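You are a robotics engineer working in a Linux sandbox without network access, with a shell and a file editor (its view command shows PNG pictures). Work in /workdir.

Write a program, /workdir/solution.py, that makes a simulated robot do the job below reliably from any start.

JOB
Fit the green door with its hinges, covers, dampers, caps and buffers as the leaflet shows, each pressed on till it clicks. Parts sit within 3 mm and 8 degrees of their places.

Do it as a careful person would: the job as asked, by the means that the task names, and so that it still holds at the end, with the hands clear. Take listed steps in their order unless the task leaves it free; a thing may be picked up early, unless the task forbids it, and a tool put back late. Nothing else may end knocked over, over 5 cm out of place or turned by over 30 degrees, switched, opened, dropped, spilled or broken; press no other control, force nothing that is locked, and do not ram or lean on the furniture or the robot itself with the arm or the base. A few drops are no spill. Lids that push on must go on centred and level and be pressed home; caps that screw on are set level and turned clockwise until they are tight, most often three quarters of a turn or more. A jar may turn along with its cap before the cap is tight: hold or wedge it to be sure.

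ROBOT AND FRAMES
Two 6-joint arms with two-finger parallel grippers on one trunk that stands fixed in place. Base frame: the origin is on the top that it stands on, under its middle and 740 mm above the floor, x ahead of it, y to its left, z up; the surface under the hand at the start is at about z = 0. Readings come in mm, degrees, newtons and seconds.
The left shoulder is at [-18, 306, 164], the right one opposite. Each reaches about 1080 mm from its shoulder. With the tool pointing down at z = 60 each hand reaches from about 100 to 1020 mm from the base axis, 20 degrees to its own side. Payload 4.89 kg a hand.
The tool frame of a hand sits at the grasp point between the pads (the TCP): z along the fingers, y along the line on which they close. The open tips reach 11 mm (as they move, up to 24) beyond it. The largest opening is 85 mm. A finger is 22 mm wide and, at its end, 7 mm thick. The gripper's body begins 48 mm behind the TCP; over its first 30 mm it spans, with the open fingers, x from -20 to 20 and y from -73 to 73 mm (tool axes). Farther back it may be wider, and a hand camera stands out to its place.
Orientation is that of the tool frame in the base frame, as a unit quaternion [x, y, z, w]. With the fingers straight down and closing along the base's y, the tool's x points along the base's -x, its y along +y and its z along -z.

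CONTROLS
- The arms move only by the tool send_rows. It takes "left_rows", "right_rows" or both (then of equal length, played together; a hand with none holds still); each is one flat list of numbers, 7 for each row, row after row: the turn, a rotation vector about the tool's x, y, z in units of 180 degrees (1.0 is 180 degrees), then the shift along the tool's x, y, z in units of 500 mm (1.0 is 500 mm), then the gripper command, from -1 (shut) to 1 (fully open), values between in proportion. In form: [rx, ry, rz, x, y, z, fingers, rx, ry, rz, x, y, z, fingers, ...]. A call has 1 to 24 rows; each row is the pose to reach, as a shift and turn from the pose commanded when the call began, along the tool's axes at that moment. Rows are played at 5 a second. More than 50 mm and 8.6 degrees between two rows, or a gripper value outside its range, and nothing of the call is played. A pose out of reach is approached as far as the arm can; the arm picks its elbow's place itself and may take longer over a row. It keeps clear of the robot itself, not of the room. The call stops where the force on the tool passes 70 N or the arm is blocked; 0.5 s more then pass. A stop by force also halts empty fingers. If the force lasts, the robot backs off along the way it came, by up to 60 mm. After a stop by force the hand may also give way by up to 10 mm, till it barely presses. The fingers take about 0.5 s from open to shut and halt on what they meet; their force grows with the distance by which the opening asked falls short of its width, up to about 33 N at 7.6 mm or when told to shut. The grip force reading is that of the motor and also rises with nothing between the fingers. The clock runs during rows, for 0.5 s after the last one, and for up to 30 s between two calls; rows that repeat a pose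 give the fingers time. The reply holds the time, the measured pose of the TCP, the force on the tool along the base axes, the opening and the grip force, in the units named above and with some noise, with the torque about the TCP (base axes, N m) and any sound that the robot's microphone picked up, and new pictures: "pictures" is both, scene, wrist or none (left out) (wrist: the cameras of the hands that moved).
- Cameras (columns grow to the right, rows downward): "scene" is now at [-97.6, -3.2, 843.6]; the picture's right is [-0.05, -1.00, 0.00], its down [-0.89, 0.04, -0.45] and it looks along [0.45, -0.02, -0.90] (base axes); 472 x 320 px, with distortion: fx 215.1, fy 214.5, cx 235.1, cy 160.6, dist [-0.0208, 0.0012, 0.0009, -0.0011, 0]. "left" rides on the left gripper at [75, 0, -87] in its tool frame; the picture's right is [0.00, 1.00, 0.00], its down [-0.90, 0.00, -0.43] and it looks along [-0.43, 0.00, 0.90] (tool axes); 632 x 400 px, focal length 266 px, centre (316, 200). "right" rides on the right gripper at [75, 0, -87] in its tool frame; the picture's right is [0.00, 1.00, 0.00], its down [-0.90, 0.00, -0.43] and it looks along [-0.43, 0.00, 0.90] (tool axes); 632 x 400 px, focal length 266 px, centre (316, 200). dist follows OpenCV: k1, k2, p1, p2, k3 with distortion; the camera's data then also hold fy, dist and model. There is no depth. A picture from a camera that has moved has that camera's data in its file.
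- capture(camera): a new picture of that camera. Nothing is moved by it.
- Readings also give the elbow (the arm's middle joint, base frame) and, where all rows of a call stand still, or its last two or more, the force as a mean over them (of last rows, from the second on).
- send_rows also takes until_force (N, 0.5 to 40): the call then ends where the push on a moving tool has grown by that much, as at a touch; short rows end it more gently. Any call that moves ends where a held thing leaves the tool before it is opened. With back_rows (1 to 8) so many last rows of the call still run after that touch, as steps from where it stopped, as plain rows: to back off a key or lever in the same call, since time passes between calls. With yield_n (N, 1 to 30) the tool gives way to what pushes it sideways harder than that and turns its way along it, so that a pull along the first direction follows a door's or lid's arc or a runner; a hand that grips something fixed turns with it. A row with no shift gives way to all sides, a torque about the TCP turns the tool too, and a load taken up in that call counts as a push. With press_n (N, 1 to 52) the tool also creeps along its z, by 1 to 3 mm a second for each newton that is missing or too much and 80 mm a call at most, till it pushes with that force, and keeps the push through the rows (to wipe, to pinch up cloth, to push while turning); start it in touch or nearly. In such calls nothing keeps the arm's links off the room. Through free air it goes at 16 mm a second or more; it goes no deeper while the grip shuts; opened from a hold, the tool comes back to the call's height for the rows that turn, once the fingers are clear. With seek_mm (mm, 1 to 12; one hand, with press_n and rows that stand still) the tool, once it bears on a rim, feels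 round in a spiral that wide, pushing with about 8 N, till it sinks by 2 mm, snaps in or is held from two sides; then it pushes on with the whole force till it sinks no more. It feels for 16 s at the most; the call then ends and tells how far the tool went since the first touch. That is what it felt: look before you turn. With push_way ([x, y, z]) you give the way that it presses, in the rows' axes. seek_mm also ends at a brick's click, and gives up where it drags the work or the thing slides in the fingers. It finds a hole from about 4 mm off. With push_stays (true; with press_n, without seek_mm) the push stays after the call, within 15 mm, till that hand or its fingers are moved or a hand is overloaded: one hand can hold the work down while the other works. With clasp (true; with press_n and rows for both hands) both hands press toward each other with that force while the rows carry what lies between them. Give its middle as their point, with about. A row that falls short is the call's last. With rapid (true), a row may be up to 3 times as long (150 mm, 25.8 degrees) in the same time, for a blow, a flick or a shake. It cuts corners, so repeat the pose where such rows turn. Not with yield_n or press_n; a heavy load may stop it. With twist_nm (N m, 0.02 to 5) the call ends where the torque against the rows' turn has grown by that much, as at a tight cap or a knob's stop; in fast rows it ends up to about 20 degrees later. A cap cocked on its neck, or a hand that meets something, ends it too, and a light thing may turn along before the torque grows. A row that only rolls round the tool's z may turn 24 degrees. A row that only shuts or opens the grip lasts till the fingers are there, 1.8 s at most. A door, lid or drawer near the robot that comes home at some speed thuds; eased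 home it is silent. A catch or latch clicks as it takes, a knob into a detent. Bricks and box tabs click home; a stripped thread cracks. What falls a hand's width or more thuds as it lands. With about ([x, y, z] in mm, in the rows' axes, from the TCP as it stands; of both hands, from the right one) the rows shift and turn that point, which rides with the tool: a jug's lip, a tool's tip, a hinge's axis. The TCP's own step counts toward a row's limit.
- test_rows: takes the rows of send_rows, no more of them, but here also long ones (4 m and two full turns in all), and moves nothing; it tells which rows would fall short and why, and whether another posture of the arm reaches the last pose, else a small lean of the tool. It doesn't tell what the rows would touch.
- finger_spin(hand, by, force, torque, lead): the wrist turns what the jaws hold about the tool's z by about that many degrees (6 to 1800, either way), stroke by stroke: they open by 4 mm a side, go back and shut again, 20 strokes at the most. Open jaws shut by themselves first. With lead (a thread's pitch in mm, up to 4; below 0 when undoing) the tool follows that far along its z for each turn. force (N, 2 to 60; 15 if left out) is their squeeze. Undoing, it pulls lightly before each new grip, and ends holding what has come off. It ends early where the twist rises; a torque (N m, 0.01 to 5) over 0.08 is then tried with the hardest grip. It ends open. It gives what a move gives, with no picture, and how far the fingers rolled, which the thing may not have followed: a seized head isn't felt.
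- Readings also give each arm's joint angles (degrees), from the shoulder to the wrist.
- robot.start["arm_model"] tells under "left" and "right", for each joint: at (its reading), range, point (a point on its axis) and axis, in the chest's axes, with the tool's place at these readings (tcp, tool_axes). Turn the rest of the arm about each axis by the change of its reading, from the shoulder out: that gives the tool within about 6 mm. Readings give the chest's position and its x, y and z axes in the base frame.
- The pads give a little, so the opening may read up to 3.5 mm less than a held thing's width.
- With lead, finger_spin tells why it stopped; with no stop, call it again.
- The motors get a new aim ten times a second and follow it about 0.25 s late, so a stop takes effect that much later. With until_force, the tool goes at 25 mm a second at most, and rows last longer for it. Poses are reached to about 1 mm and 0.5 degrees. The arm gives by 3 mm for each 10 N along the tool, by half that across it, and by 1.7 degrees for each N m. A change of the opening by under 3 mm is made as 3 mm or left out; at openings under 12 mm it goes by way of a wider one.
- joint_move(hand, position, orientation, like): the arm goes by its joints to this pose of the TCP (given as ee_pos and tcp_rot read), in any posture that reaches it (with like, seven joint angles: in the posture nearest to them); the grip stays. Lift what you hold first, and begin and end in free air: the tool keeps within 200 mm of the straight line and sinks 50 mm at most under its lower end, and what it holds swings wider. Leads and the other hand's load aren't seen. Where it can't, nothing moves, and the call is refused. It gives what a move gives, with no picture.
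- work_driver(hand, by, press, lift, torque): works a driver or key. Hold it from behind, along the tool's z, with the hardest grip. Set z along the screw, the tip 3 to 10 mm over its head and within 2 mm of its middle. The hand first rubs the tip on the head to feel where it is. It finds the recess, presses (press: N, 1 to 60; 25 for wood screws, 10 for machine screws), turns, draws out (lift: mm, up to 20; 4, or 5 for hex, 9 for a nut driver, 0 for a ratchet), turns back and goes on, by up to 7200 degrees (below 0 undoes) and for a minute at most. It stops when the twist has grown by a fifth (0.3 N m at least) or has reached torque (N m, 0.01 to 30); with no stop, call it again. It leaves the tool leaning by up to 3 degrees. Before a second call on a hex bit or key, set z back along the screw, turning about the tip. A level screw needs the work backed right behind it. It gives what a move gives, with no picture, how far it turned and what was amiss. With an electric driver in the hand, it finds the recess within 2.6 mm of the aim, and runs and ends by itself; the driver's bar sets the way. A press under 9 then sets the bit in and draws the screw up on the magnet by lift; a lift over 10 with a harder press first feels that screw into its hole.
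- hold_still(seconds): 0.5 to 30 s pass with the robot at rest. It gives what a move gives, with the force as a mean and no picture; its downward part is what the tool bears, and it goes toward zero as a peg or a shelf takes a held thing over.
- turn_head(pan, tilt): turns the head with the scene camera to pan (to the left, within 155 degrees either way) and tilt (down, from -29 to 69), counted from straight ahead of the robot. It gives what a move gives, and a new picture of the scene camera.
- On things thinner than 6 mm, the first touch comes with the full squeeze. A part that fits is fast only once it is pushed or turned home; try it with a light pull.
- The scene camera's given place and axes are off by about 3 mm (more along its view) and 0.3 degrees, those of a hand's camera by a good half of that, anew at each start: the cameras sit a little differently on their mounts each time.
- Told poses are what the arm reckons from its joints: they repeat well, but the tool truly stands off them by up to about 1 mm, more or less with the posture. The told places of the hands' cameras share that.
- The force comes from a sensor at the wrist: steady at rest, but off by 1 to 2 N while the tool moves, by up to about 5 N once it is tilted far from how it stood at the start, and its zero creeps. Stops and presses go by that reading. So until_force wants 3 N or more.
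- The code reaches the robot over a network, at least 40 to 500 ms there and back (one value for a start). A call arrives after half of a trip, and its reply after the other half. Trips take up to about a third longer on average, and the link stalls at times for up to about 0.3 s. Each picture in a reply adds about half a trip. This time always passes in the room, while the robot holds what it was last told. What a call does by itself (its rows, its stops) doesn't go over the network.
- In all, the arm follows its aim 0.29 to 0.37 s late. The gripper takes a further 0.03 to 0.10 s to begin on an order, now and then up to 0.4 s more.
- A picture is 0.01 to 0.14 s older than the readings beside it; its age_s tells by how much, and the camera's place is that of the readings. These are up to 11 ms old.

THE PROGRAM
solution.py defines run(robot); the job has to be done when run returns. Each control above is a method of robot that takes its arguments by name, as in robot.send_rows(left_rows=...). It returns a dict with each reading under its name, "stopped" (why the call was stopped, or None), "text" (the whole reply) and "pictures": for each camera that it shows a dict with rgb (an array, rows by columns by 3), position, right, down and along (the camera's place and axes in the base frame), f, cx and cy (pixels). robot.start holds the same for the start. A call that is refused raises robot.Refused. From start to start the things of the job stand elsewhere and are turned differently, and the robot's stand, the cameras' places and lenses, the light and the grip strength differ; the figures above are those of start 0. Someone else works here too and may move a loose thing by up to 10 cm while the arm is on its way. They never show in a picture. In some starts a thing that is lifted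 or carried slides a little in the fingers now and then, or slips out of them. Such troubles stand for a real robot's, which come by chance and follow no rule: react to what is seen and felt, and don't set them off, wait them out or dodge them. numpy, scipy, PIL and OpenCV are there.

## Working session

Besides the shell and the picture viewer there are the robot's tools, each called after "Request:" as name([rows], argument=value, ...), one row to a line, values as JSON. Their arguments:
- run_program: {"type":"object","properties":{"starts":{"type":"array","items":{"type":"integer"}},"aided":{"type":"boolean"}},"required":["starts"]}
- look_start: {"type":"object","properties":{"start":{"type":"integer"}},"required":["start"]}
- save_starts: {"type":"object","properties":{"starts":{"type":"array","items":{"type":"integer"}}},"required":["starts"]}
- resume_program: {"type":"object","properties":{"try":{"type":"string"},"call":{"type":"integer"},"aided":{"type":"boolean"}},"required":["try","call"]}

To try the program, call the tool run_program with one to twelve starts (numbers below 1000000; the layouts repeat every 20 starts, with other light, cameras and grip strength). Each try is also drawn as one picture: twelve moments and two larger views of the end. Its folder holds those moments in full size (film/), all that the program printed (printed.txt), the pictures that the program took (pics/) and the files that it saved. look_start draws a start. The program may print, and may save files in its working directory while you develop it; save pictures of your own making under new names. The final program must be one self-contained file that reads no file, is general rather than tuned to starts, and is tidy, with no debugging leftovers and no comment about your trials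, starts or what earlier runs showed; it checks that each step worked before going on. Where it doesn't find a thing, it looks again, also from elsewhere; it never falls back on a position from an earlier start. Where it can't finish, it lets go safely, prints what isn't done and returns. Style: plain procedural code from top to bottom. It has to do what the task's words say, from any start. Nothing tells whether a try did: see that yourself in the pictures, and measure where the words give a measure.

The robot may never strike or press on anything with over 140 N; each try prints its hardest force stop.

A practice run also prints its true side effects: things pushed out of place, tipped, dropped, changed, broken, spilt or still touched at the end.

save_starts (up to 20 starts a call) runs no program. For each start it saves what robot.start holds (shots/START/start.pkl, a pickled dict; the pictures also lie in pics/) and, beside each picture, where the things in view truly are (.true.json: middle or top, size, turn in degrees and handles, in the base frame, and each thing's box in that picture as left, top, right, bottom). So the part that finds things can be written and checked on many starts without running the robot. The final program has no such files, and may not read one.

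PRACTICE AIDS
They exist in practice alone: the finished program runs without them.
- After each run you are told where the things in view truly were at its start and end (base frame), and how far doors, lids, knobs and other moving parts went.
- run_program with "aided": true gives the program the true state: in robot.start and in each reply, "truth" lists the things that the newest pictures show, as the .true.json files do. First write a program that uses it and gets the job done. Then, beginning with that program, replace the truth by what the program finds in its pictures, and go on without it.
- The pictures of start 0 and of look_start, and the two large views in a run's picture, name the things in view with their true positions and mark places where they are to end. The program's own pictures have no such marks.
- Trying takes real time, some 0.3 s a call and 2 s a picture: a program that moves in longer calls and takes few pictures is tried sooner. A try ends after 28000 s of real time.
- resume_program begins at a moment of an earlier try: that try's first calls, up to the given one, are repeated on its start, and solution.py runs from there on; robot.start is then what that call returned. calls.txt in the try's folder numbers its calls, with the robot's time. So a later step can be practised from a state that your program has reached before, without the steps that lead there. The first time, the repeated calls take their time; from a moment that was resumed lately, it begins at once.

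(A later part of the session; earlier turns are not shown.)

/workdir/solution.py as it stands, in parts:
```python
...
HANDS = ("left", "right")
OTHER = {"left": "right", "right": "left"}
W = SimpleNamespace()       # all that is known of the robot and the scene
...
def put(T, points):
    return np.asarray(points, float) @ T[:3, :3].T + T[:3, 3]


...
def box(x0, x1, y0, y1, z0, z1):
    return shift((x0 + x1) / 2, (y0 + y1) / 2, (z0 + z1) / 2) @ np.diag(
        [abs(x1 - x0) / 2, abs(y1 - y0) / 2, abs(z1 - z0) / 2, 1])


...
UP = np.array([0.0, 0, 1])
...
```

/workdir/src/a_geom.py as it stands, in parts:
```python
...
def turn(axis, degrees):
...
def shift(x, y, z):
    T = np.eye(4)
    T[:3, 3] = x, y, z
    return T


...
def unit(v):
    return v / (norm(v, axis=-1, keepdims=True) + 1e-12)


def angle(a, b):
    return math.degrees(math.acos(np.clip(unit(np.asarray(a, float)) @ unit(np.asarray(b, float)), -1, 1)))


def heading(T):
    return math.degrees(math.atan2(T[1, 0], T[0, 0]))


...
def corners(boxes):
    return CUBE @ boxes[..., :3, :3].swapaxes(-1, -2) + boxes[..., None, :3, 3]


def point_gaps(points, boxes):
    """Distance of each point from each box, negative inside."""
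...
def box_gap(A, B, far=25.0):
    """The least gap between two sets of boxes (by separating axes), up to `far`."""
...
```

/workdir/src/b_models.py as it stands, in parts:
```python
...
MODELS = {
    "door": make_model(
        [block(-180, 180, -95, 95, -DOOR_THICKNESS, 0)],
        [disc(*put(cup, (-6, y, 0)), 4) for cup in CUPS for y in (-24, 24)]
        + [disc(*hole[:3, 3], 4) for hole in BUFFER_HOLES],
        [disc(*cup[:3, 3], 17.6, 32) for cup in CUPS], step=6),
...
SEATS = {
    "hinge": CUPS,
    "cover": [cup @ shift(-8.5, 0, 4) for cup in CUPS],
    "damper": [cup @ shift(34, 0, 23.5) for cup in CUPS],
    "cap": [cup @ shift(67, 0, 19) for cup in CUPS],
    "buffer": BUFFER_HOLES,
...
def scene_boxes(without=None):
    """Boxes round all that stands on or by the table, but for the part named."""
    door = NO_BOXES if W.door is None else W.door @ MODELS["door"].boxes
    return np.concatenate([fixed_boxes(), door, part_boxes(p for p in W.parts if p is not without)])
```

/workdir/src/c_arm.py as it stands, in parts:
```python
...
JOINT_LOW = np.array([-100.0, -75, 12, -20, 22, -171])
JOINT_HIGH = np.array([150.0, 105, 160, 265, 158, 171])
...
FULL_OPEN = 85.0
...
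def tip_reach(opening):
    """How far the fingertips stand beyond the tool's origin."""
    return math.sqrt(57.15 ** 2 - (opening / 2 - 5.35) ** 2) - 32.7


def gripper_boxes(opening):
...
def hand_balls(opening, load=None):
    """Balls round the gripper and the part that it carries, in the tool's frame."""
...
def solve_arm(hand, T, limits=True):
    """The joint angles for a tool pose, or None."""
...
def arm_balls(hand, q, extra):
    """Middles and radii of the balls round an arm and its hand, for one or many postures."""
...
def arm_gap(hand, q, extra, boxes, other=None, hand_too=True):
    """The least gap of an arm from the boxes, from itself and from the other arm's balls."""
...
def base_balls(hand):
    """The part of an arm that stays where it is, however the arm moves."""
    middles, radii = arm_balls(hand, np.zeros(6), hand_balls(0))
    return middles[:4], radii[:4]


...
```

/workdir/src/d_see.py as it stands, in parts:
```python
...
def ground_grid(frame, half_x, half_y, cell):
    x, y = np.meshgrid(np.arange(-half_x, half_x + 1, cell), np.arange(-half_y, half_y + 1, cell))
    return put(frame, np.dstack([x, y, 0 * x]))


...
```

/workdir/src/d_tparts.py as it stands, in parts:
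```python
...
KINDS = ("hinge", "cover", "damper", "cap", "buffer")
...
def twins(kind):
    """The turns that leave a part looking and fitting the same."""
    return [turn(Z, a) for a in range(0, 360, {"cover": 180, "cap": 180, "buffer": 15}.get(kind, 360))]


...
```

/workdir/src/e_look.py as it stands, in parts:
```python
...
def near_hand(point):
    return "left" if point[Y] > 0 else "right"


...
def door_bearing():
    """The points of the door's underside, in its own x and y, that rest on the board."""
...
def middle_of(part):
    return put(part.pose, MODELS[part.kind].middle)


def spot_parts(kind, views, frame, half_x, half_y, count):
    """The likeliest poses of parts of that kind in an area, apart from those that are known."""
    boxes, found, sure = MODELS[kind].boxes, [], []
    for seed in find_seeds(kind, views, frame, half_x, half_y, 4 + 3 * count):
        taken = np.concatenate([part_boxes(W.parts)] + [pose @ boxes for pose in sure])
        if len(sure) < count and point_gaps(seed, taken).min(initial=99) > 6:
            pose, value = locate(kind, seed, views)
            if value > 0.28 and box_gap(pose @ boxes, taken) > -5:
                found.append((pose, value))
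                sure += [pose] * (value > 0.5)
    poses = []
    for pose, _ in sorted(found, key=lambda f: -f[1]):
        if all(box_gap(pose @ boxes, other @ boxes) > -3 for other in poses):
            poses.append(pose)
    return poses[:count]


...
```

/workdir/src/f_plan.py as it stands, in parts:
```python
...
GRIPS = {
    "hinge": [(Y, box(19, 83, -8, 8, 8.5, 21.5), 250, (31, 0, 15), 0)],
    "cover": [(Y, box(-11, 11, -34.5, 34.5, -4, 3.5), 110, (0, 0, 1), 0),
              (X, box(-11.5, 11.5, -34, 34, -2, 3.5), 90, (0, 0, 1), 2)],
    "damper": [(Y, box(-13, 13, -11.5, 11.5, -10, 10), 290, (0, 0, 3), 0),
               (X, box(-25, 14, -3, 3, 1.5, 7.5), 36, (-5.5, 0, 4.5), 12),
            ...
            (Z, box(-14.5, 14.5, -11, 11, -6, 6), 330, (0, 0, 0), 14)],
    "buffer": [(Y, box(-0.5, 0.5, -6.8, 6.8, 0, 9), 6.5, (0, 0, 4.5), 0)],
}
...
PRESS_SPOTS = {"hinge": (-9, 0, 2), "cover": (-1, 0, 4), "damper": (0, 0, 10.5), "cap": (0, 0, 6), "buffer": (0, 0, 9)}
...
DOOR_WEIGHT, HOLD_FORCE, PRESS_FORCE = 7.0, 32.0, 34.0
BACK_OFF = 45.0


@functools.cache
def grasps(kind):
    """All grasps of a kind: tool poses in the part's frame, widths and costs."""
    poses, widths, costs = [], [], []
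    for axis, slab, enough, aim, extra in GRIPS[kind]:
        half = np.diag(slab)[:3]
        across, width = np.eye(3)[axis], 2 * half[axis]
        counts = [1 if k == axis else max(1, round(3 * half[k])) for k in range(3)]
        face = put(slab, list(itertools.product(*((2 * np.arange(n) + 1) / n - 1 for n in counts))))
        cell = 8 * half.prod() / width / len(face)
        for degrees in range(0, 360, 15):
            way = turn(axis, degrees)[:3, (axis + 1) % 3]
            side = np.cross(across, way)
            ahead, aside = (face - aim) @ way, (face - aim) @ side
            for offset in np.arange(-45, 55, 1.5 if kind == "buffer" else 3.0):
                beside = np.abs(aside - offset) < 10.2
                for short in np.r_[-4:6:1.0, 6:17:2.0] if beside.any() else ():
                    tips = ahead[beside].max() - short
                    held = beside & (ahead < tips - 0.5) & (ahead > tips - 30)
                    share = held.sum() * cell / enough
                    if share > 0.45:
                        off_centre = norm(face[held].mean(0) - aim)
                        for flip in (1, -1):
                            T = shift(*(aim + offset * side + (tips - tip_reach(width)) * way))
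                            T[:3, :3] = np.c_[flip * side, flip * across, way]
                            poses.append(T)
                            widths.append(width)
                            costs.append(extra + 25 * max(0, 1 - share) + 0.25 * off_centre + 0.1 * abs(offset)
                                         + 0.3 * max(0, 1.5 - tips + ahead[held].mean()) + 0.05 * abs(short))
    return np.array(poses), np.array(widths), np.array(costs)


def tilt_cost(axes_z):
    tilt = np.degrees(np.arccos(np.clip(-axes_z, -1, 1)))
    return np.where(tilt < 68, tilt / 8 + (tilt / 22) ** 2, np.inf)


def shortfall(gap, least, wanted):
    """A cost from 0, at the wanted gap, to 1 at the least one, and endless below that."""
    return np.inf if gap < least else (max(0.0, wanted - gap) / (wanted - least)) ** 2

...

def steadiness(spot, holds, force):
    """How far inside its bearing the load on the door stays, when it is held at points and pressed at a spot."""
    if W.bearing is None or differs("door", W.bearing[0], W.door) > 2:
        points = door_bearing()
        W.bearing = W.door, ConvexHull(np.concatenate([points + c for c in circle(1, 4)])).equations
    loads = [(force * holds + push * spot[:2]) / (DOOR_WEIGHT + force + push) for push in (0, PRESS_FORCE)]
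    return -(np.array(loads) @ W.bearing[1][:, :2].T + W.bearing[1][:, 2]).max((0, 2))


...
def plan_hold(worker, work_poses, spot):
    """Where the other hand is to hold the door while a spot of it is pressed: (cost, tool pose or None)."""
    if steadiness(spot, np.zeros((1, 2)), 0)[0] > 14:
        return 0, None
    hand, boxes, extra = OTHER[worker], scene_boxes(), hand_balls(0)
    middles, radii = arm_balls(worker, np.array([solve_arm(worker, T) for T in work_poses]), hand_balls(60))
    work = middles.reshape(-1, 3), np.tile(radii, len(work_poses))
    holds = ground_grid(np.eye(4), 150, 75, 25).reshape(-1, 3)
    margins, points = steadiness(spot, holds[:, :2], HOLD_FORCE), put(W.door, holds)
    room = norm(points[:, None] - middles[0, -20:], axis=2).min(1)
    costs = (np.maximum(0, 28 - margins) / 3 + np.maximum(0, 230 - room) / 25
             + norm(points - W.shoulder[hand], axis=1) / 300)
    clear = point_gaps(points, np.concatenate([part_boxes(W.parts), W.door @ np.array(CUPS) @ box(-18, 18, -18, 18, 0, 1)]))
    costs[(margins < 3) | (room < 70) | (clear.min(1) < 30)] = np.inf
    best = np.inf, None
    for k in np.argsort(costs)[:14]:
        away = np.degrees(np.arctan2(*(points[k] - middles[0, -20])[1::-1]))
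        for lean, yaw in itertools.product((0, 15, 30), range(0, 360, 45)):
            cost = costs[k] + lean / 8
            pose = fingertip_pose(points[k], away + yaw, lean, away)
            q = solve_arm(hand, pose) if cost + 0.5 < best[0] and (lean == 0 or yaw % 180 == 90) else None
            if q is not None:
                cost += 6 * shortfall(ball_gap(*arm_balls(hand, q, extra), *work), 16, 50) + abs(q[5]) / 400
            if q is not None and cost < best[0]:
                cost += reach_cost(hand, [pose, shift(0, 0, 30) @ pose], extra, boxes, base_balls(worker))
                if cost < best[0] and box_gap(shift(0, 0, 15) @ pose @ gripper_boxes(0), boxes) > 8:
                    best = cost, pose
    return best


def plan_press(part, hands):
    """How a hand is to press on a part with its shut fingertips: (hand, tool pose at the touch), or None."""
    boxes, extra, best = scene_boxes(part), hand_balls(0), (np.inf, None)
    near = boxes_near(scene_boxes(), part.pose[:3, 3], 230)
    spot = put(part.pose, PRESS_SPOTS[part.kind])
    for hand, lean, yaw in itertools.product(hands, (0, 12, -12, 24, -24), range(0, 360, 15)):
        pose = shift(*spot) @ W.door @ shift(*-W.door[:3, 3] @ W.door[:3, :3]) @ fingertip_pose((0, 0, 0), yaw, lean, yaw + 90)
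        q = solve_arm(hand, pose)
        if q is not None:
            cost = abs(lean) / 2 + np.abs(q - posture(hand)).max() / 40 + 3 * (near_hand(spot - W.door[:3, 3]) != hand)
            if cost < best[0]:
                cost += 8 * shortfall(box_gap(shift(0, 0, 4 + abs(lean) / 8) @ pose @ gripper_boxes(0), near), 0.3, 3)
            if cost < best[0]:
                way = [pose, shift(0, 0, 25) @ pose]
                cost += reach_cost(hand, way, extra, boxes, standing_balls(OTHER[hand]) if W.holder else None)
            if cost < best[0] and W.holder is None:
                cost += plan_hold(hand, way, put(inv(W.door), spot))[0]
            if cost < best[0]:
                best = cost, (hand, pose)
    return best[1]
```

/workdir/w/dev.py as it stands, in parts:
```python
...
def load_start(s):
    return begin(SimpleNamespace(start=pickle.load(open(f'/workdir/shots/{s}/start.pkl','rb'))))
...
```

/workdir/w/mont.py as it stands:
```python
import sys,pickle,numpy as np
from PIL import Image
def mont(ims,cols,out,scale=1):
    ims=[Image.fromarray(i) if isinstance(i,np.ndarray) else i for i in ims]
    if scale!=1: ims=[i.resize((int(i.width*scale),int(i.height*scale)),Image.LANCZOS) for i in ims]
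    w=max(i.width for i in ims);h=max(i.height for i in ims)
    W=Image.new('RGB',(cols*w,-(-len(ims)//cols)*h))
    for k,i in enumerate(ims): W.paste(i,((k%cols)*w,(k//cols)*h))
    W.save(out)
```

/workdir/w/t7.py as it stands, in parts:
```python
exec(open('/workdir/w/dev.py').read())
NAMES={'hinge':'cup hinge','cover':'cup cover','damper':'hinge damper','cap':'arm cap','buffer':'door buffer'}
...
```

```bash
cd /workdir; python3 - <<'E'
p='src/e_look.py'; s=open(p).read()
s=s.replace("                sure += [pose] * (value > 0.5)\n","                if value > 0.5:\n                    sure.append(pose)\n")
open(p,'w').write(s)
p='src/f_plan.py'; s=open(p).read()
s=s.replace('''    "buffer": [(Y, box(-0.5, 0.5, -6.8, 6.8, 0, 9), 6.5, (0, 0, 4.5), 0)],''','''    "buffer": [(Y, box(-0.5, 0.5, -7, 7, 0, 9), 7.5, (0, 0, 4.5), 0),
               (Y, box(-0.5, 0.5, -3.8, 3.8, -9, 0), 5.5, (0, 0, -5.5), 0)],''')
a=s.index("@functools.cache\ndef grasps"); b=s.index("def steadiness")
s=s[:a]+'''@functools.cache
def grasps(kind):
    """All grasps of a kind: tool poses in the part's frame, with widths, costs, families and fingertip corners."""
    found = []
    for number, (axis, slab, enough, aim, extra) in enumerate(GRIPS[kind]):
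        half = np.diag(slab)[:3]
        across, width = np.eye(3)[axis], 2 * half[axis]
        counts = [1 if k == axis else max(1, round(3 * half[k])) for k in range(3)]
        face = put(slab, list(itertools.product(*((2 * np.arange(n) + 1) / n - 1 for n in counts)))) - aim
        cell = 8 * half.prod() / width / len(face)
        tips = [(x, y * (width / 2 + 3), tip_reach(width)) for x in (-10.7, 10.7) for y in (-1, 1)]
        for degrees, offset in itertools.product(range(0, 360, 15), np.arange(-48, 55, 1.0 if kind == "buffer" else 3.0)):
            way = turn(axis, degrees)[:3, (axis + 1) % 3]
            side = np.cross(across, way)
            beside = face[np.abs(face @ side - offset) < 10.4]
            ahead = beside @ way
            for short in np.r_[-4:6:1.0, 6:17:2.0] if len(beside) else ():
                depth = ahead.max() - short
                held = (ahead < depth - 0.5) & (ahead > depth - 30)
                share = held.sum() * cell / enough
                for flip in (1, -1) if share > 0.45 else ():
                    T = shift(*(aim + offset * side + (depth - tip_reach(width)) * way))
                    T[:3, :3] = np.c_[flip * side, flip * across, way]
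                    cost = (extra + 25 * max(0, 1 - share) + 0.25 * norm(beside[held].mean(0)) + 0.1 * abs(offset)
                            + 2 * max(0, 3.5 - depth + ahead[held].mean()) + 0.05 * abs(short))
                    found.append((T, width, cost, hash((number, degrees, flip, round(offset / 6))), put(T, tips)))
    return SimpleNamespace(**dict(zip(("pose", "width", "cost", "family", "tips"), map(np.array, zip(*found)))))


@functools.cache
def own_cost(kind, k):
    """How near the fingers come, in a grasp, to those pieces of the part that they are not to touch."""
    g = grasps(kind)
    return 10 * shortfall(box_gap(g.pose[k] @ gripper_boxes(g.width[k] + 4), MODELS[kind].boxes, 3), 0.9, 1.9)


def shortfall(gap, least, wanted):
    """A cost from 0, at the wanted gap, to 1 at the least one, and endless below that."""
    return np.inf if gap < least else (max(0.0, wanted - gap) / (wanted - least)) ** 2


def boxes_near(boxes, point, distance):
    return boxes[point_gaps(point, boxes) < distance]


def swept_fingers(width, gape):
    """Boxes round the fingers as they come along the tool's z and shut from the gape to the width."""
    wide = gripper_boxes(gape)[:10]
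    return np.concatenate([wide, gripper_boxes((width + gape) / 2)[:10:5], shift(0, 0, -15) @ wide, shift(0, 0, -35) @ wide])


def room_cost(tool, width, gapes, boxes):
    """How tight it is for the gripper to come to a pose and to open or shut there; and the gape to use."""
    shut = tool @ gripper_boxes(width)
    tight = 12 * shortfall(min(box_gap(shut[:10], boxes, 3), box_gap(shut[10:], boxes, 9) - 6), 0.6, 2.0)
    best = np.inf, None
    for wider, cost in gapes if tight < np.inf else ():
        gape = min(width + wider, FULL_OPEN)
        gap = box_gap(tool @ swept_fingers(width, gape), boxes, 3)
        best = min(best, (cost + 12 * shortfall(gap, 0.4, 2.0), gape), key=lambda b: b[0])
        if best[0] < cost + 2:
            break
    return tight + best[0], best[1]


def reach_cost(hand, poses, boxes, other=None):
    """How awkward these tool poses are for an arm; endless if it can't take one of them."""
    postures = [solve_arm(hand, T) for T in poses]
    if any(q is None for q in postures) or np.ptp(postures, axis=0).max() > 45:
        return np.inf
    q = np.array(postures)
    gap = arm_gap(hand, q, hand_balls(0)[:6], boxes, other or base_balls(OTHER[hand]), hand_too=False).min()
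    limit = np.minimum(q - JOINT_LOW, JOINT_HIGH - q).min()
    return 8 * shortfall(gap, 6, 30) + 4 * shortfall(limit, 1, 15)


def way_out(load, tool, boxes):
    """A free way for the hand with a part, as a shift: up, or more or less back along the tool."""
    load = np.concatenate([load, tool @ gripper_boxes(0)[10:]])
    higher = boxes[corners(boxes)[:, :, Z].max(1) > corners(load)[:, :, Z].min() + 14]
    start = min(box_gap(load, higher), 1) - 1.5
    for way in (UP, unit(UP - tool[:3, Z]), -tool[:3, Z], unit(2 * UP - 3 * tool[:3, Z] * (1, 1, 0))):
        if all(box_gap(shift(*way * far) @ load, higher, 3) > start for far in (6, 14, 24, 36, BACK_OFF)):
            return way * BACK_OFF
    return None


PICK_GAPES = ((20, 0), (12, 3), (7, 8), (4, 16))
RELEASE_GAPES = ((12, 0), (7, 2), (4, 6))


def make_site(kind, pose, boxes, gapes, seat=None, extra=0.0):
    """A pose at which a part is to be taken or left, with a first guess at the cost of each grasp there."""
    g = grasps(kind)
    tilt = np.degrees(np.arccos(np.clip(-g.pose[:, :3, Z] @ pose[Z, :3], -1, 1)))
    guess = np.where(tilt < 62, extra + tilt / 8 + (tilt / 22) ** 2, np.inf)
    gaps = point_gaps(put(pose, g.tips[tilt < 62]), boxes_near(boxes, pose[:3, 3], 90)).min((1, 2), initial=9)
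    guess[tilt < 62] += np.where(gaps < 0.6, np.inf, 12 * (np.maximum(0, 2 - gaps) / 1.4) ** 2)
    return SimpleNamespace(kind=kind, pose=pose, seat=seat, gapes=gapes, guess=guess, boxes=boxes,
                           near=boxes_near(boxes, pose[:3, 3], 230), arms={}, room={})


def site_cost(site, hand, k, limit):
    """The cost of a grasp at a site for a hand, or anything above the limit once that is passed."""
    g = grasps(site.kind)
    tool = site.pose @ g.pose[k]
    key = hand, *np.round(tool[:3, :3].ravel() * 8), *np.round(tool[:3, 3] / 20)
    if key not in site.arms:
        way = [tool, shift(0, 0, BACK_OFF) @ tool, tool @ shift(0, 0, -BACK_OFF)]
        site.arms[key] = reach_cost(hand, way, site.boxes) + 3 * (near_hand(tool[:3, 3] - W.door[:3, 3]) != hand)
        if site.seat is not None and site.arms[key] < np.inf:
            site.arms[key] += plan_hold(hand, way, put(site.seat, PRESS_SPOTS[site.kind]))[0]
    cost = site.guess[k] + site.arms[key]
    if cost >= limit or own_cost(site.kind, k) == np.inf:
        return np.inf
    if k not in site.room:
        tight, gape = room_cost(tool, g.width[k], site.gapes, site.near)
        way = way_out(site.pose @ MODELS[site.kind].boxes, tool, site.near) if tight < np.inf else None
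        site.room[k] = SimpleNamespace(cost=np.inf if way is None else tight, gape=gape, way=way, grasp=g.pose[k],
                                       width=g.width[k], pose=site.pose, seat=site.seat)
    return cost + site.room[k].cost + own_cost(site.kind, k) / 2


def stop_at(site, hand, k):
    return SimpleNamespace(hand=hand, **vars(site.room[k]))


def in_order(table):
    """The finite entries of a table, least first, as (value, row, column)."""
    rows, columns = np.nonzero(np.isfinite(table))
    order = np.argsort(table[rows, columns])
    return zip(table[rows, columns][order], rows[order], columns[order])


def plan_direct(pick, places, hands):
    best, tries = SimpleNamespace(cost=np.inf), 0
    own = grasps(pick.kind).cost
    for guess, j, k in in_order(np.array([own + pick.guess + place.guess for place in places])):
        tries += best.cost < np.inf
        if guess >= best.cost or tries > 600:
            break
        for hand in hands:
            cost = own[k] + site_cost(pick, hand, k, best.cost - own[k] - places[j].guess[k])
            if cost < best.cost:
                cost += site_cost(places[j], hand, k, best.cost - cost)
            if cost < best.cost:
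                best = SimpleNamespace(cost=cost, pick=stop_at(pick, hand, k), place=stop_at(places[j], hand, k), meeting=None)
    return best


def good_stops(sites, hand, count):
    """The best grasps at these sites for a hand, no two of one family."""
    g, found = grasps(sites[0].kind), {}
    for _, j, k in in_order(np.array([g.cost + site.guess for site in sites])):
        if len(found) >= count:
            break
        old = found.get(g.family[k], (np.inf,))[0]
        cost = g.cost[k] + site_cost(sites[j], hand, k, old - g.cost[k])
        if cost < old:
            found[g.family[k]] = cost, stop_at(sites[j], hand, k)
    return list(found.values())


def plan_meeting(giver, taker, boxes):
    """Where in the air a part is best passed from one grasp to the other: (cost, its pose)."""
    best = np.inf, None
    turns = Rotation.random(500, random_state=1).as_matrix()
    tilts = sum(np.degrees(np.arccos(-turns[:, Z] @ stop.grasp[:3, Z])) ** 2 for stop in (giver, taker)) / 1000
    for R, tilt in sorted(zip(turns, tilts), key=lambda t: t[1])[:200]:
        for place in (0, -60, 130), (0, 20, 150), (0, -40, 210):
            pose = shift(*put(W.board, place))
            pose[:3, :3], cost, balls = R, tilt + place[Z] / 60, None
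            for stop in giver, taker:
                way = [pose @ stop.grasp @ shift(0, 0, -back) for back in (0, BACK_OFF)]
                cost += reach_cost(stop.hand, way, boxes, balls) if cost < best[0] else np.inf
                if cost < best[0] and balls is None:
                    balls = arm_balls(stop.hand, solve_arm(stop.hand, way[0]), hand_balls(0)[:0])
                if cost < best[0] and box_gap(way[0] @ gripper_boxes(50), boxes) < 20:
                    cost = np.inf
            if cost < best[0]:
                best = cost, pose
    return best


def plan_handover(pick, places, limit):
    """Take the part with one hand and pass it to the other, which gets a better hold of it."""
    pairs, best = [], SimpleNamespace(cost=limit)
    for hand in HANDS:
        givers = good_stops([pick], hand, 60)
        for (a, giver), (b, taker) in itertools.product(givers, good_stops(places, OTHER[hand], 24) if givers else ()):
            pairs.append((HANDOVER_COST + a + b, giver, taker))
    meetings = 0
    for cost, giver, taker in sorted(pairs, key=lambda pair: pair[0]):
        if cost >= best.cost or meetings > (8 if best.cost < limit else 40):
            break
        for one, two, wider in (giver, taker, 10), (taker, giver, 14):
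            moving = np.concatenate([swept_fingers(one.width, min(one.width + wider, FULL_OPEN)), gripper_boxes(one.width)])
            if cost < best.cost:
                cost += 8 * shortfall(box_gap(one.grasp @ moving, two.grasp @ gripper_boxes(two.width), 4), 1.4, 3.5)
        if cost < best.cost:
            meetings += 1
            more, pose = plan_meeting(giver, taker, pick.boxes)
            if cost + more < best.cost:
                best = SimpleNamespace(cost=cost + more, pick=giver, place=taker, meeting=pose)
    return best


def plan_carry(part, goals, hands=HANDS, boxes=None):
    """The best way to bring a part to one of the goals, each (pose, seat or None, cost); or None."""
    boxes = scene_boxes(part) if boxes is None else boxes
    pick = make_site(part.kind, part.pose, boxes, PICK_GAPES)
    places = [make_site(part.kind, pose, boxes, RELEASE_GAPES, seat, cost) for pose, seat, cost in goals]
    best = plan_direct(pick, places, hands)
    if best.cost > HANDOVER_COST + 15:
        best = min(best, plan_handover(pick, places, best.cost), key=lambda plan: plan.cost)
    return best if best.cost < np.inf else None


def seat_goals(kind, seats):
    return [(W.door @ seat @ twin, seat @ twin, 0) for seat in seats for twin in twins(kind)[::3 if kind == "buffer" else 1]]


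'''+s[b:]
s=s.replace("BACK_OFF = 45.0","BACK_OFF, HANDOVER_COST = 45.0, 35.0")
s=s.replace("[pose, shift(0, 0, 30) @ pose], extra, boxes,","[pose, shift(0, 0, 30) @ pose], boxes,").replace("reach_cost(hand, way, extra, boxes,","reach_cost(hand, way, boxes,")
s=s.replace("boxes, extra, best = scene_boxes(part), hand_balls(0), (np.inf, None)","boxes, best = scene_boxes(part), (np.inf, None)")
open(p,'w').write(s)
p='w/t9.py'; s=open(p).read()
a=s.index("            if pl is None"); 
s=s[:a]+'''            if pl is None:
                site=make_site(kind,p.pose,scene_boxes(p),PICK_GAPES); n=[len(good_stops([site],h,3)) for h in HANDS]
                print('\\n  ',kind,middle_of(p).round(),'NONE',n,np.isfinite(site.guess).sum(),[(h,sum(v<np.inf for k,v in site.arms.items() if k[0]==h)) for h in HANDS],round(time.time()-t,1))
            else:
                a=p.pose@pl.pick.grasp; b=pl.place.pose@pl.place.grasp
                print(f" {kind[:3]} {pl.pick.hand[0]}{pl.place.hand[0]} c{pl.cost:.0f} w{pl.pick.width:.0f} t{angle(a[:3,2],-UP):.0f}/{angle(b[:3,2],-UP):.0f} {time.time()-t:.0f}s",end=';')
            p.seat=seat; p.pose=W.door@seat
    print()
'''
open(p,'w').write(s)
E
(python3 w/t7.py 008_start{0,1,2,3} 009_start4 > w/o1 &  python3 w/t7.py 009_start{8,10,12,16,17} > w/o2; wait); cat w/o1 w/o2 | grep -E "LOST|hin\?|cov\?"
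(python3 w/t9.py 0 1 2 3 4 > w/o1 &  python3 w/t9.py 8 10 12 16 17 > w/o2; wait); cat w/o1 w/o2
```

```text
   hin 1.1 m0.59 | hin 1.9 m0.54 | cov? [239. 455.  12.] | cov 2.6 m0.78 | dam 1.3 m0.80 | dam 2.4 m0.63 | cap? [365. 501.  11.] | cap 0.8 m0.77 | buf? [298. 375.  16.] | buf 0.2 m0.50
-- 0
 hin rr c10 w16 t22/0 1s; hin rr c1 w16 t3/0 0s; cov rr c10 w69 t11/0 1s; cov rr c26 w69 t6/0 0s; dam lr c59 w39 t0/0 5s; dam ll c14 w39 t4/0 0s; cap ll c12 w22 t3/0 1s; cap ll c12 w22 t1/0 1s; buf rl c57 w8 t4/0 2s; buf lr c56 w8 t17/0 10s;
-- 1
 hin ll c3 w16 t3/0 0s; hin rr c7 w16 t4/0 0s; cov ll c30 w69 t15/0 1s; cov rr c11 w69 t4/0 0s; dam ll c2 w23 t2/0 0s; dam rr c8 w23 t1/0 0s; cap rr c40 w22 t15/15 1s; cap ll c13 w22 t2/0 1s; buf rl c61 w8 t3/15 2s; buf lr c50 w8 t2/0 1s;
-- 2

   hinge [194. 416.  16.] NONE [0, 0] 2036 [('left', np.int64(0)), ('right', np.int64(0))] 0.5
 hin rr c5 w16 t2/15 0s; cov rr c13 w69 t11/0 0s; cov ll c7 w69 t4/0 0s; dam ll c3 w23 t3/0 0s; dam rr c2 w23 t5/0 0s; cap ll c10 w22 t4/0 1s; cap rr c7 w22 t12/15 0s; buf lr c51 w8 t2/0 9s;
   buffer [381. 431.  15.] NONE [0, 0] 1018 [('left', np.int64(24)), ('right', np.int64(16))] 0.3

-- 3
 hin rr c2 w16 t9/0 0s; hin ll c4 w16 t9/15 0s; cov rr c23 w69 t15/0 0s; cov ll c29 w23 t15/15 0s; dam rr c2 w23 t2/0 0s; dam ll c5 w23 t1/0 0s; cap ll c5 w22 t4/0 0s; cap rr c5 w22 t2/0 1s;
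   buffer [ 417. -170.   19.] NONE [0, 0] 1050 [('left', np.int64(24)), ('right', np.int64(20))] 0.6
 buf rl c56 w8 t3/0 7s;
-- 4
 hin ll c20 w16 t8/2 1s; hin rr c6 w16 t4/2 0s; cov rr c23 w69 t8/2 1s; cov ll c37 w23 t5/2 1s; dam rr c8 w23 t3/2 1s; dam rr c15 w23 t2/2 1s; cap rr c6 w22 t0/2 0s;
   cap [315. 381.  15.] NONE [3, 3] 522 [('left', np.int64(3)), ('right', 1)] 6.0
 buf rl c58 w8 t2/2 4s;
   buffer [524. 446.   6.] NONE [0, 0] 602 [('left', np.int64(20)), ('right', np.int64(0))] 0.4

-- 8
 hin ll c3 w16 t16/0 1s; hin rr c0 w16 t2/0 0s; cov rr c65 w23 t13/15 1s; cov rr c13 w69 t4/0 0s; dam ll c9 w23 t13/15 1s; dam ll c40 w23 t45/45 0s; cap rr c29 w22 t14/15 1s; cap rr c8 w22 t8/0 0s;
   buffer [158. 208.   9.] NONE [0, 0] 864 [('left', np.int64(13)), ('right', np.int64(46))] 1.6
 buf ll c47 w14 t21/45 1s;
-- 10
 hin rr c7 w16 t10/2 0s; hin rr c0 w16 t0/2 0s; cov ll c29 w69 t11/2 0s; cov rr c13 w69 t4/2 0s; dam rr c6 w23 t3/2 0s; dam lr c58 w39 t3/2 2s; cap rr c10 w22 t3/2 1s; cap rr c16 w22 t15/13 1s; buf rl c54 w8 t1/2 4s;
   buffer [ 422. -348.   17.] NONE [0, 0] 1570 [('left', np.int64(16)), ('right', np.int64(34))] 0.9

-- 12
 hin ll c11 w16 t2/15 2s; hin rr c12 w16 t9/15 1s; cov rr c26 w69 t5/0 1s; cov rr c23 w23 t12/0 1s;
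   damper [317. 269.  19.] NONE [3, 3] 1446 [('left', np.int64(3)), ('right', np.int64(3))] 4.8

   damper [ 312. -236.   20.] NONE [3, 3] 1344 [('left', 5), ('right', np.int64(5))] 3.8

   cap [356. 412.  15.] NONE [3, 3] 378 [('left', np.int64(5)), ('right', np.int64(5))] 4.0

   cap [ 230. -300.   17.] NONE [3, 3] 586 [('left', 3), ('right', np.int64(3))] 4.3
 buf rl c55 w8 t3/0 10s; buf lr c52 w8 t8/0 11s;
-- 16
 hin ll c20 w16 t33/32 0s; hin ll c19 w16 t3/17 1s; cov ll c43 w23 t13/15 0s; cov ll c41 w69 t6/2 0s;
   damper [223. 334.  19.] NONE [3, 3] 1522 [('left', np.int64(10)), ('right', np.int64(17))] 3.1
 dam ll c19 w23 t4/2 1s;
   cap [365. 501.  11.] NONE [3, 0] 240 [('left', np.int64(5)), ('right', np.int64(0))] 1.9

   cap [214. -97.  10.] NONE [3, 3] 322 [('left', np.int64(14)), ('right', 12)] 4.0

   buffer [298. 375.  16.] NONE [3, 3] 2166 [('left', np.int64(2)), ('right', 2)] 5.6
 buf lr c57 w8 t10/2 6s;
-- 17
 hin rr c19 w16 t32/2 1s; hin rr c12 w16 t17/2 2s; cov rr c17 w69 t3/2 0s; cov rr c38 w23 t12/15 2s; dam rr c12 w23 t15/17 1s;
   damper [345. 266.  19.] NONE [3, 3] 1524 [('left', np.int64(4)), ('right', 4)] 4.1

   cap [520. 256.  11.] NONE [3, 3] 658 [('left', np.int64(14)), ('right', np.int64(5))] 4.5
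 cap rr c8 w22 t1/2 1s; buf rl c63 w8 t3/2 5s; buf rl c63 w8 t1/17 4s;
```

```bash
cd /workdir; cat > w/t10.py <<'E'
exec(open('/workdir/w/dev.py').read())
for s in map(int,sys.argv[1:]):
    load_start(s); vars(W).update(pickle.load(open(f'/workdir/w/state{s}.pkl','rb'))); b=door_bearing(); hull=b[ConvexHull(b+np.random.randn(*b.shape)*.01).vertices]
    print('--',s,'door in board',(inv(W.board)@W.door)[:2,3],round(heading(inv(W.board)@W.door)),'bearing',hull.round().astype(int).tolist()[:12])
    for kind in KINDS:
        for p,seat in zip([p for p in W.parts if p.kind==kind],SEATS[kind]):
            out=[]
            spot=put(seat,PRESS_SPOTS[kind]); holds=ground_grid(np.eye(4),150,75,25).reshape(-1,3)
            for h in HANDS:
                sites=[make_site(kind,g[0],scene_boxes(p),RELEASE_GAPES,g[1]) for g in seat_goals(kind,[seat])]
                st=good_stops(sites,h,2)
                sites=[make_site(kind,g[0],scene_boxes(p),RELEASE_GAPES,None) for g in seat_goals(kind,[seat])]
                s2=good_stops(sites,h,2)
                out.append(f"{h[0]} {min([c for c,_ in st]+[np.inf]):.0f}/{min([c for c,_ in s2]+[np.inf]):.0f}")
            print('  ',kind,put(W.door,spot)[:2].round(),out,'free',steadiness(spot,np.zeros((1,2)),0).round(),'held',steadiness(spot,holds[:,:2],HOLD_FORCE).max().round(),end='\n' if seat is SEATS[kind][1] else ' ')
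            p.seat=seat; p.pose=W.door@seat
E
(python3 w/t10.py 4 12 > w/o1 &  python3 w/t10.py 16 17 > w/o2; wait); cat w/o1 w/o2
```

```text
-- 4 door in board [-71.3  -55.33] -78 bearing [[90, 95], [-110, -10], [-95, -15], [-50, -25], [45, -45], [50, -45], [60, -45], [115, 90], [115, 95], [105, 95]]
   hinge [435. 122.] ['l 15/3', 'r 9/0'] free [-48.] held 12.0    hinge [210.  75.] ['l 13/3', 'r 5/0'] free [5.] held 35.0
   cover [435. 122.] ['l 21/9', 'r 16/6'] free [-47.] held 12.0    cover [210.  76.] ['l 18/9', 'r 12/6'] free [5.] held 35.0
   damper [444.  79.] ['l 22/4', 'r 11/1'] free [-79.] held 4.0    damper [219.  32.] ['l 17/4', 'r 7/1'] free [8.] held 29.0
   cap [451.  47.] ['l inf/3', 'r inf/0'] free [-104.] held -5.0    cap [226.   0.] ['l 19/3', 'r 6/0'] free [-20.] held 24.0
   buffer [450. 264.] ['l 12/4', 'r 15/7'] free [-54.] held 21.0    buffer [140. 200.] ['l 16/7', 'r 17/7'] free [-71.] held 12.0
-- 12 door in board [ 1.6  49.12] -2 bearing [[140, -60], [135, 5], [100, 5], [-140, 0], [-140, -10], [-140, -45], [-140, -55], [-140, -60], [-135, -95], [-130, -95], [-125, -95], [-100, -95]]
   hinge [481. 151.] ['l 9/0', 'r 14/3'] free [-51.] held 7.0    hinge [474. -79.] ['l 15/3', 'r 9/0'] free [-47.] held 9.0
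   cover [480. 151.] ['l 14/6', 'r 23/9'] free [-50.] held 8.0    cover [474. -79.] ['l 23/9', 'r 14/6'] free [-46.] held 10.0
   damper [524. 150.] ['l inf/0', 'r inf/3'] free [-86.] held -13.0    damper [517. -80.] ['l inf/3', 'r inf/0'] free [-82.] held -11.0
   cap [557. 149.] ['l inf/inf', 'r inf/inf'] free [-114.] held -28.0    cap [550. -81.] ['l inf/31', 'r inf/28'] free [-110.] held -26.0
   buffer [346. 198.] ['l 6/4', 'r 29/7'] free [4.] held 40.0    buffer [ 337. -118.] ['l 27/7', 'r 6/4'] free [4.] held 40.0
-- 16 door in board [-92.42 -39.42] 96 bearing [[-80, 20], [-120, -95], [-115, -95], [-100, -95], [-90, -95], [-80, -95], [90, 0], [65, 5], [20, 10], [-70, 20]]
   hinge [204. 233.] ['l 13/4', 'r 21/3'] free [-33.] held 13.0    hinge [433. 259.] ['l 7/0', 'r 9/3'] free [-52.] held 15.0
   cover [204. 232.] ['l 21/9', 'r 33/9'] free [-33.] held 13.0    cover [433. 258.] ['l 13/6', 'r 15/9'] free [-51.] held 16.0
   damper [199. 274.] ['l 15/3', 'r 30/4'] free [-67.] held 4.0    damper [428. 300.] ['l inf/1', 'r inf/4'] free [-87.] held -3.0
   cap [196. 307.] ['l inf/4', 'r inf/3'] free [-95.] held -11.0    cap [424. 333.] ['l inf/0', 'r inf/3'] free [-114.] held -17.0
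   buffer [177.  92.] ['l 15/7', 'r 10/4'] free [-21.] held 27.0    buffer [491. 128.] ['l inf/7', 'r inf/4'] free [-72.] held 1.0
-- 17 door in board [-69.42 -61.82] -97 bearing [[65, -25], [-130, 95], [-145, 95], [-160, 95], [-180, 95], [-180, 90], [-110, -45], [-90, -45], [-75, -45], [-70, -45], [15, -35], [55, -30]]
   hinge [409. -16.] ['l 22/3', 'r 9/0'] free [14.] held 39.0    hinge [181.  10.] ['l 13/3', 'r 10/0'] free [-81.] held 5.0
   cover [409. -16.] ['l 33/9', 'r 16/6'] free [14.] held 40.0    cover [181.  10.] ['l 19/9', 'r 15/6'] free [-81.] held 5.0
   damper [404. -60.] ['l 24/4', 'r 10/1'] free [-12.] held 28.0    damper [176. -34.] ['l inf/4', 'r inf/1'] free [-112.] held -9.0
   cap [401. -93.] ['l inf/3', 'r 8/0'] free [-35.] held 19.0    cap [172. -66.] ['l inf/3', 'r inf/0'] free [-135.] held -16.0
   buffer [468. 114.] ['l 17/4', 'r 20/7'] free [-25.] held 18.0    buffer [154. 150.] ['l 19/9', 'r 22/7'] free [-71.] held 20.0
```

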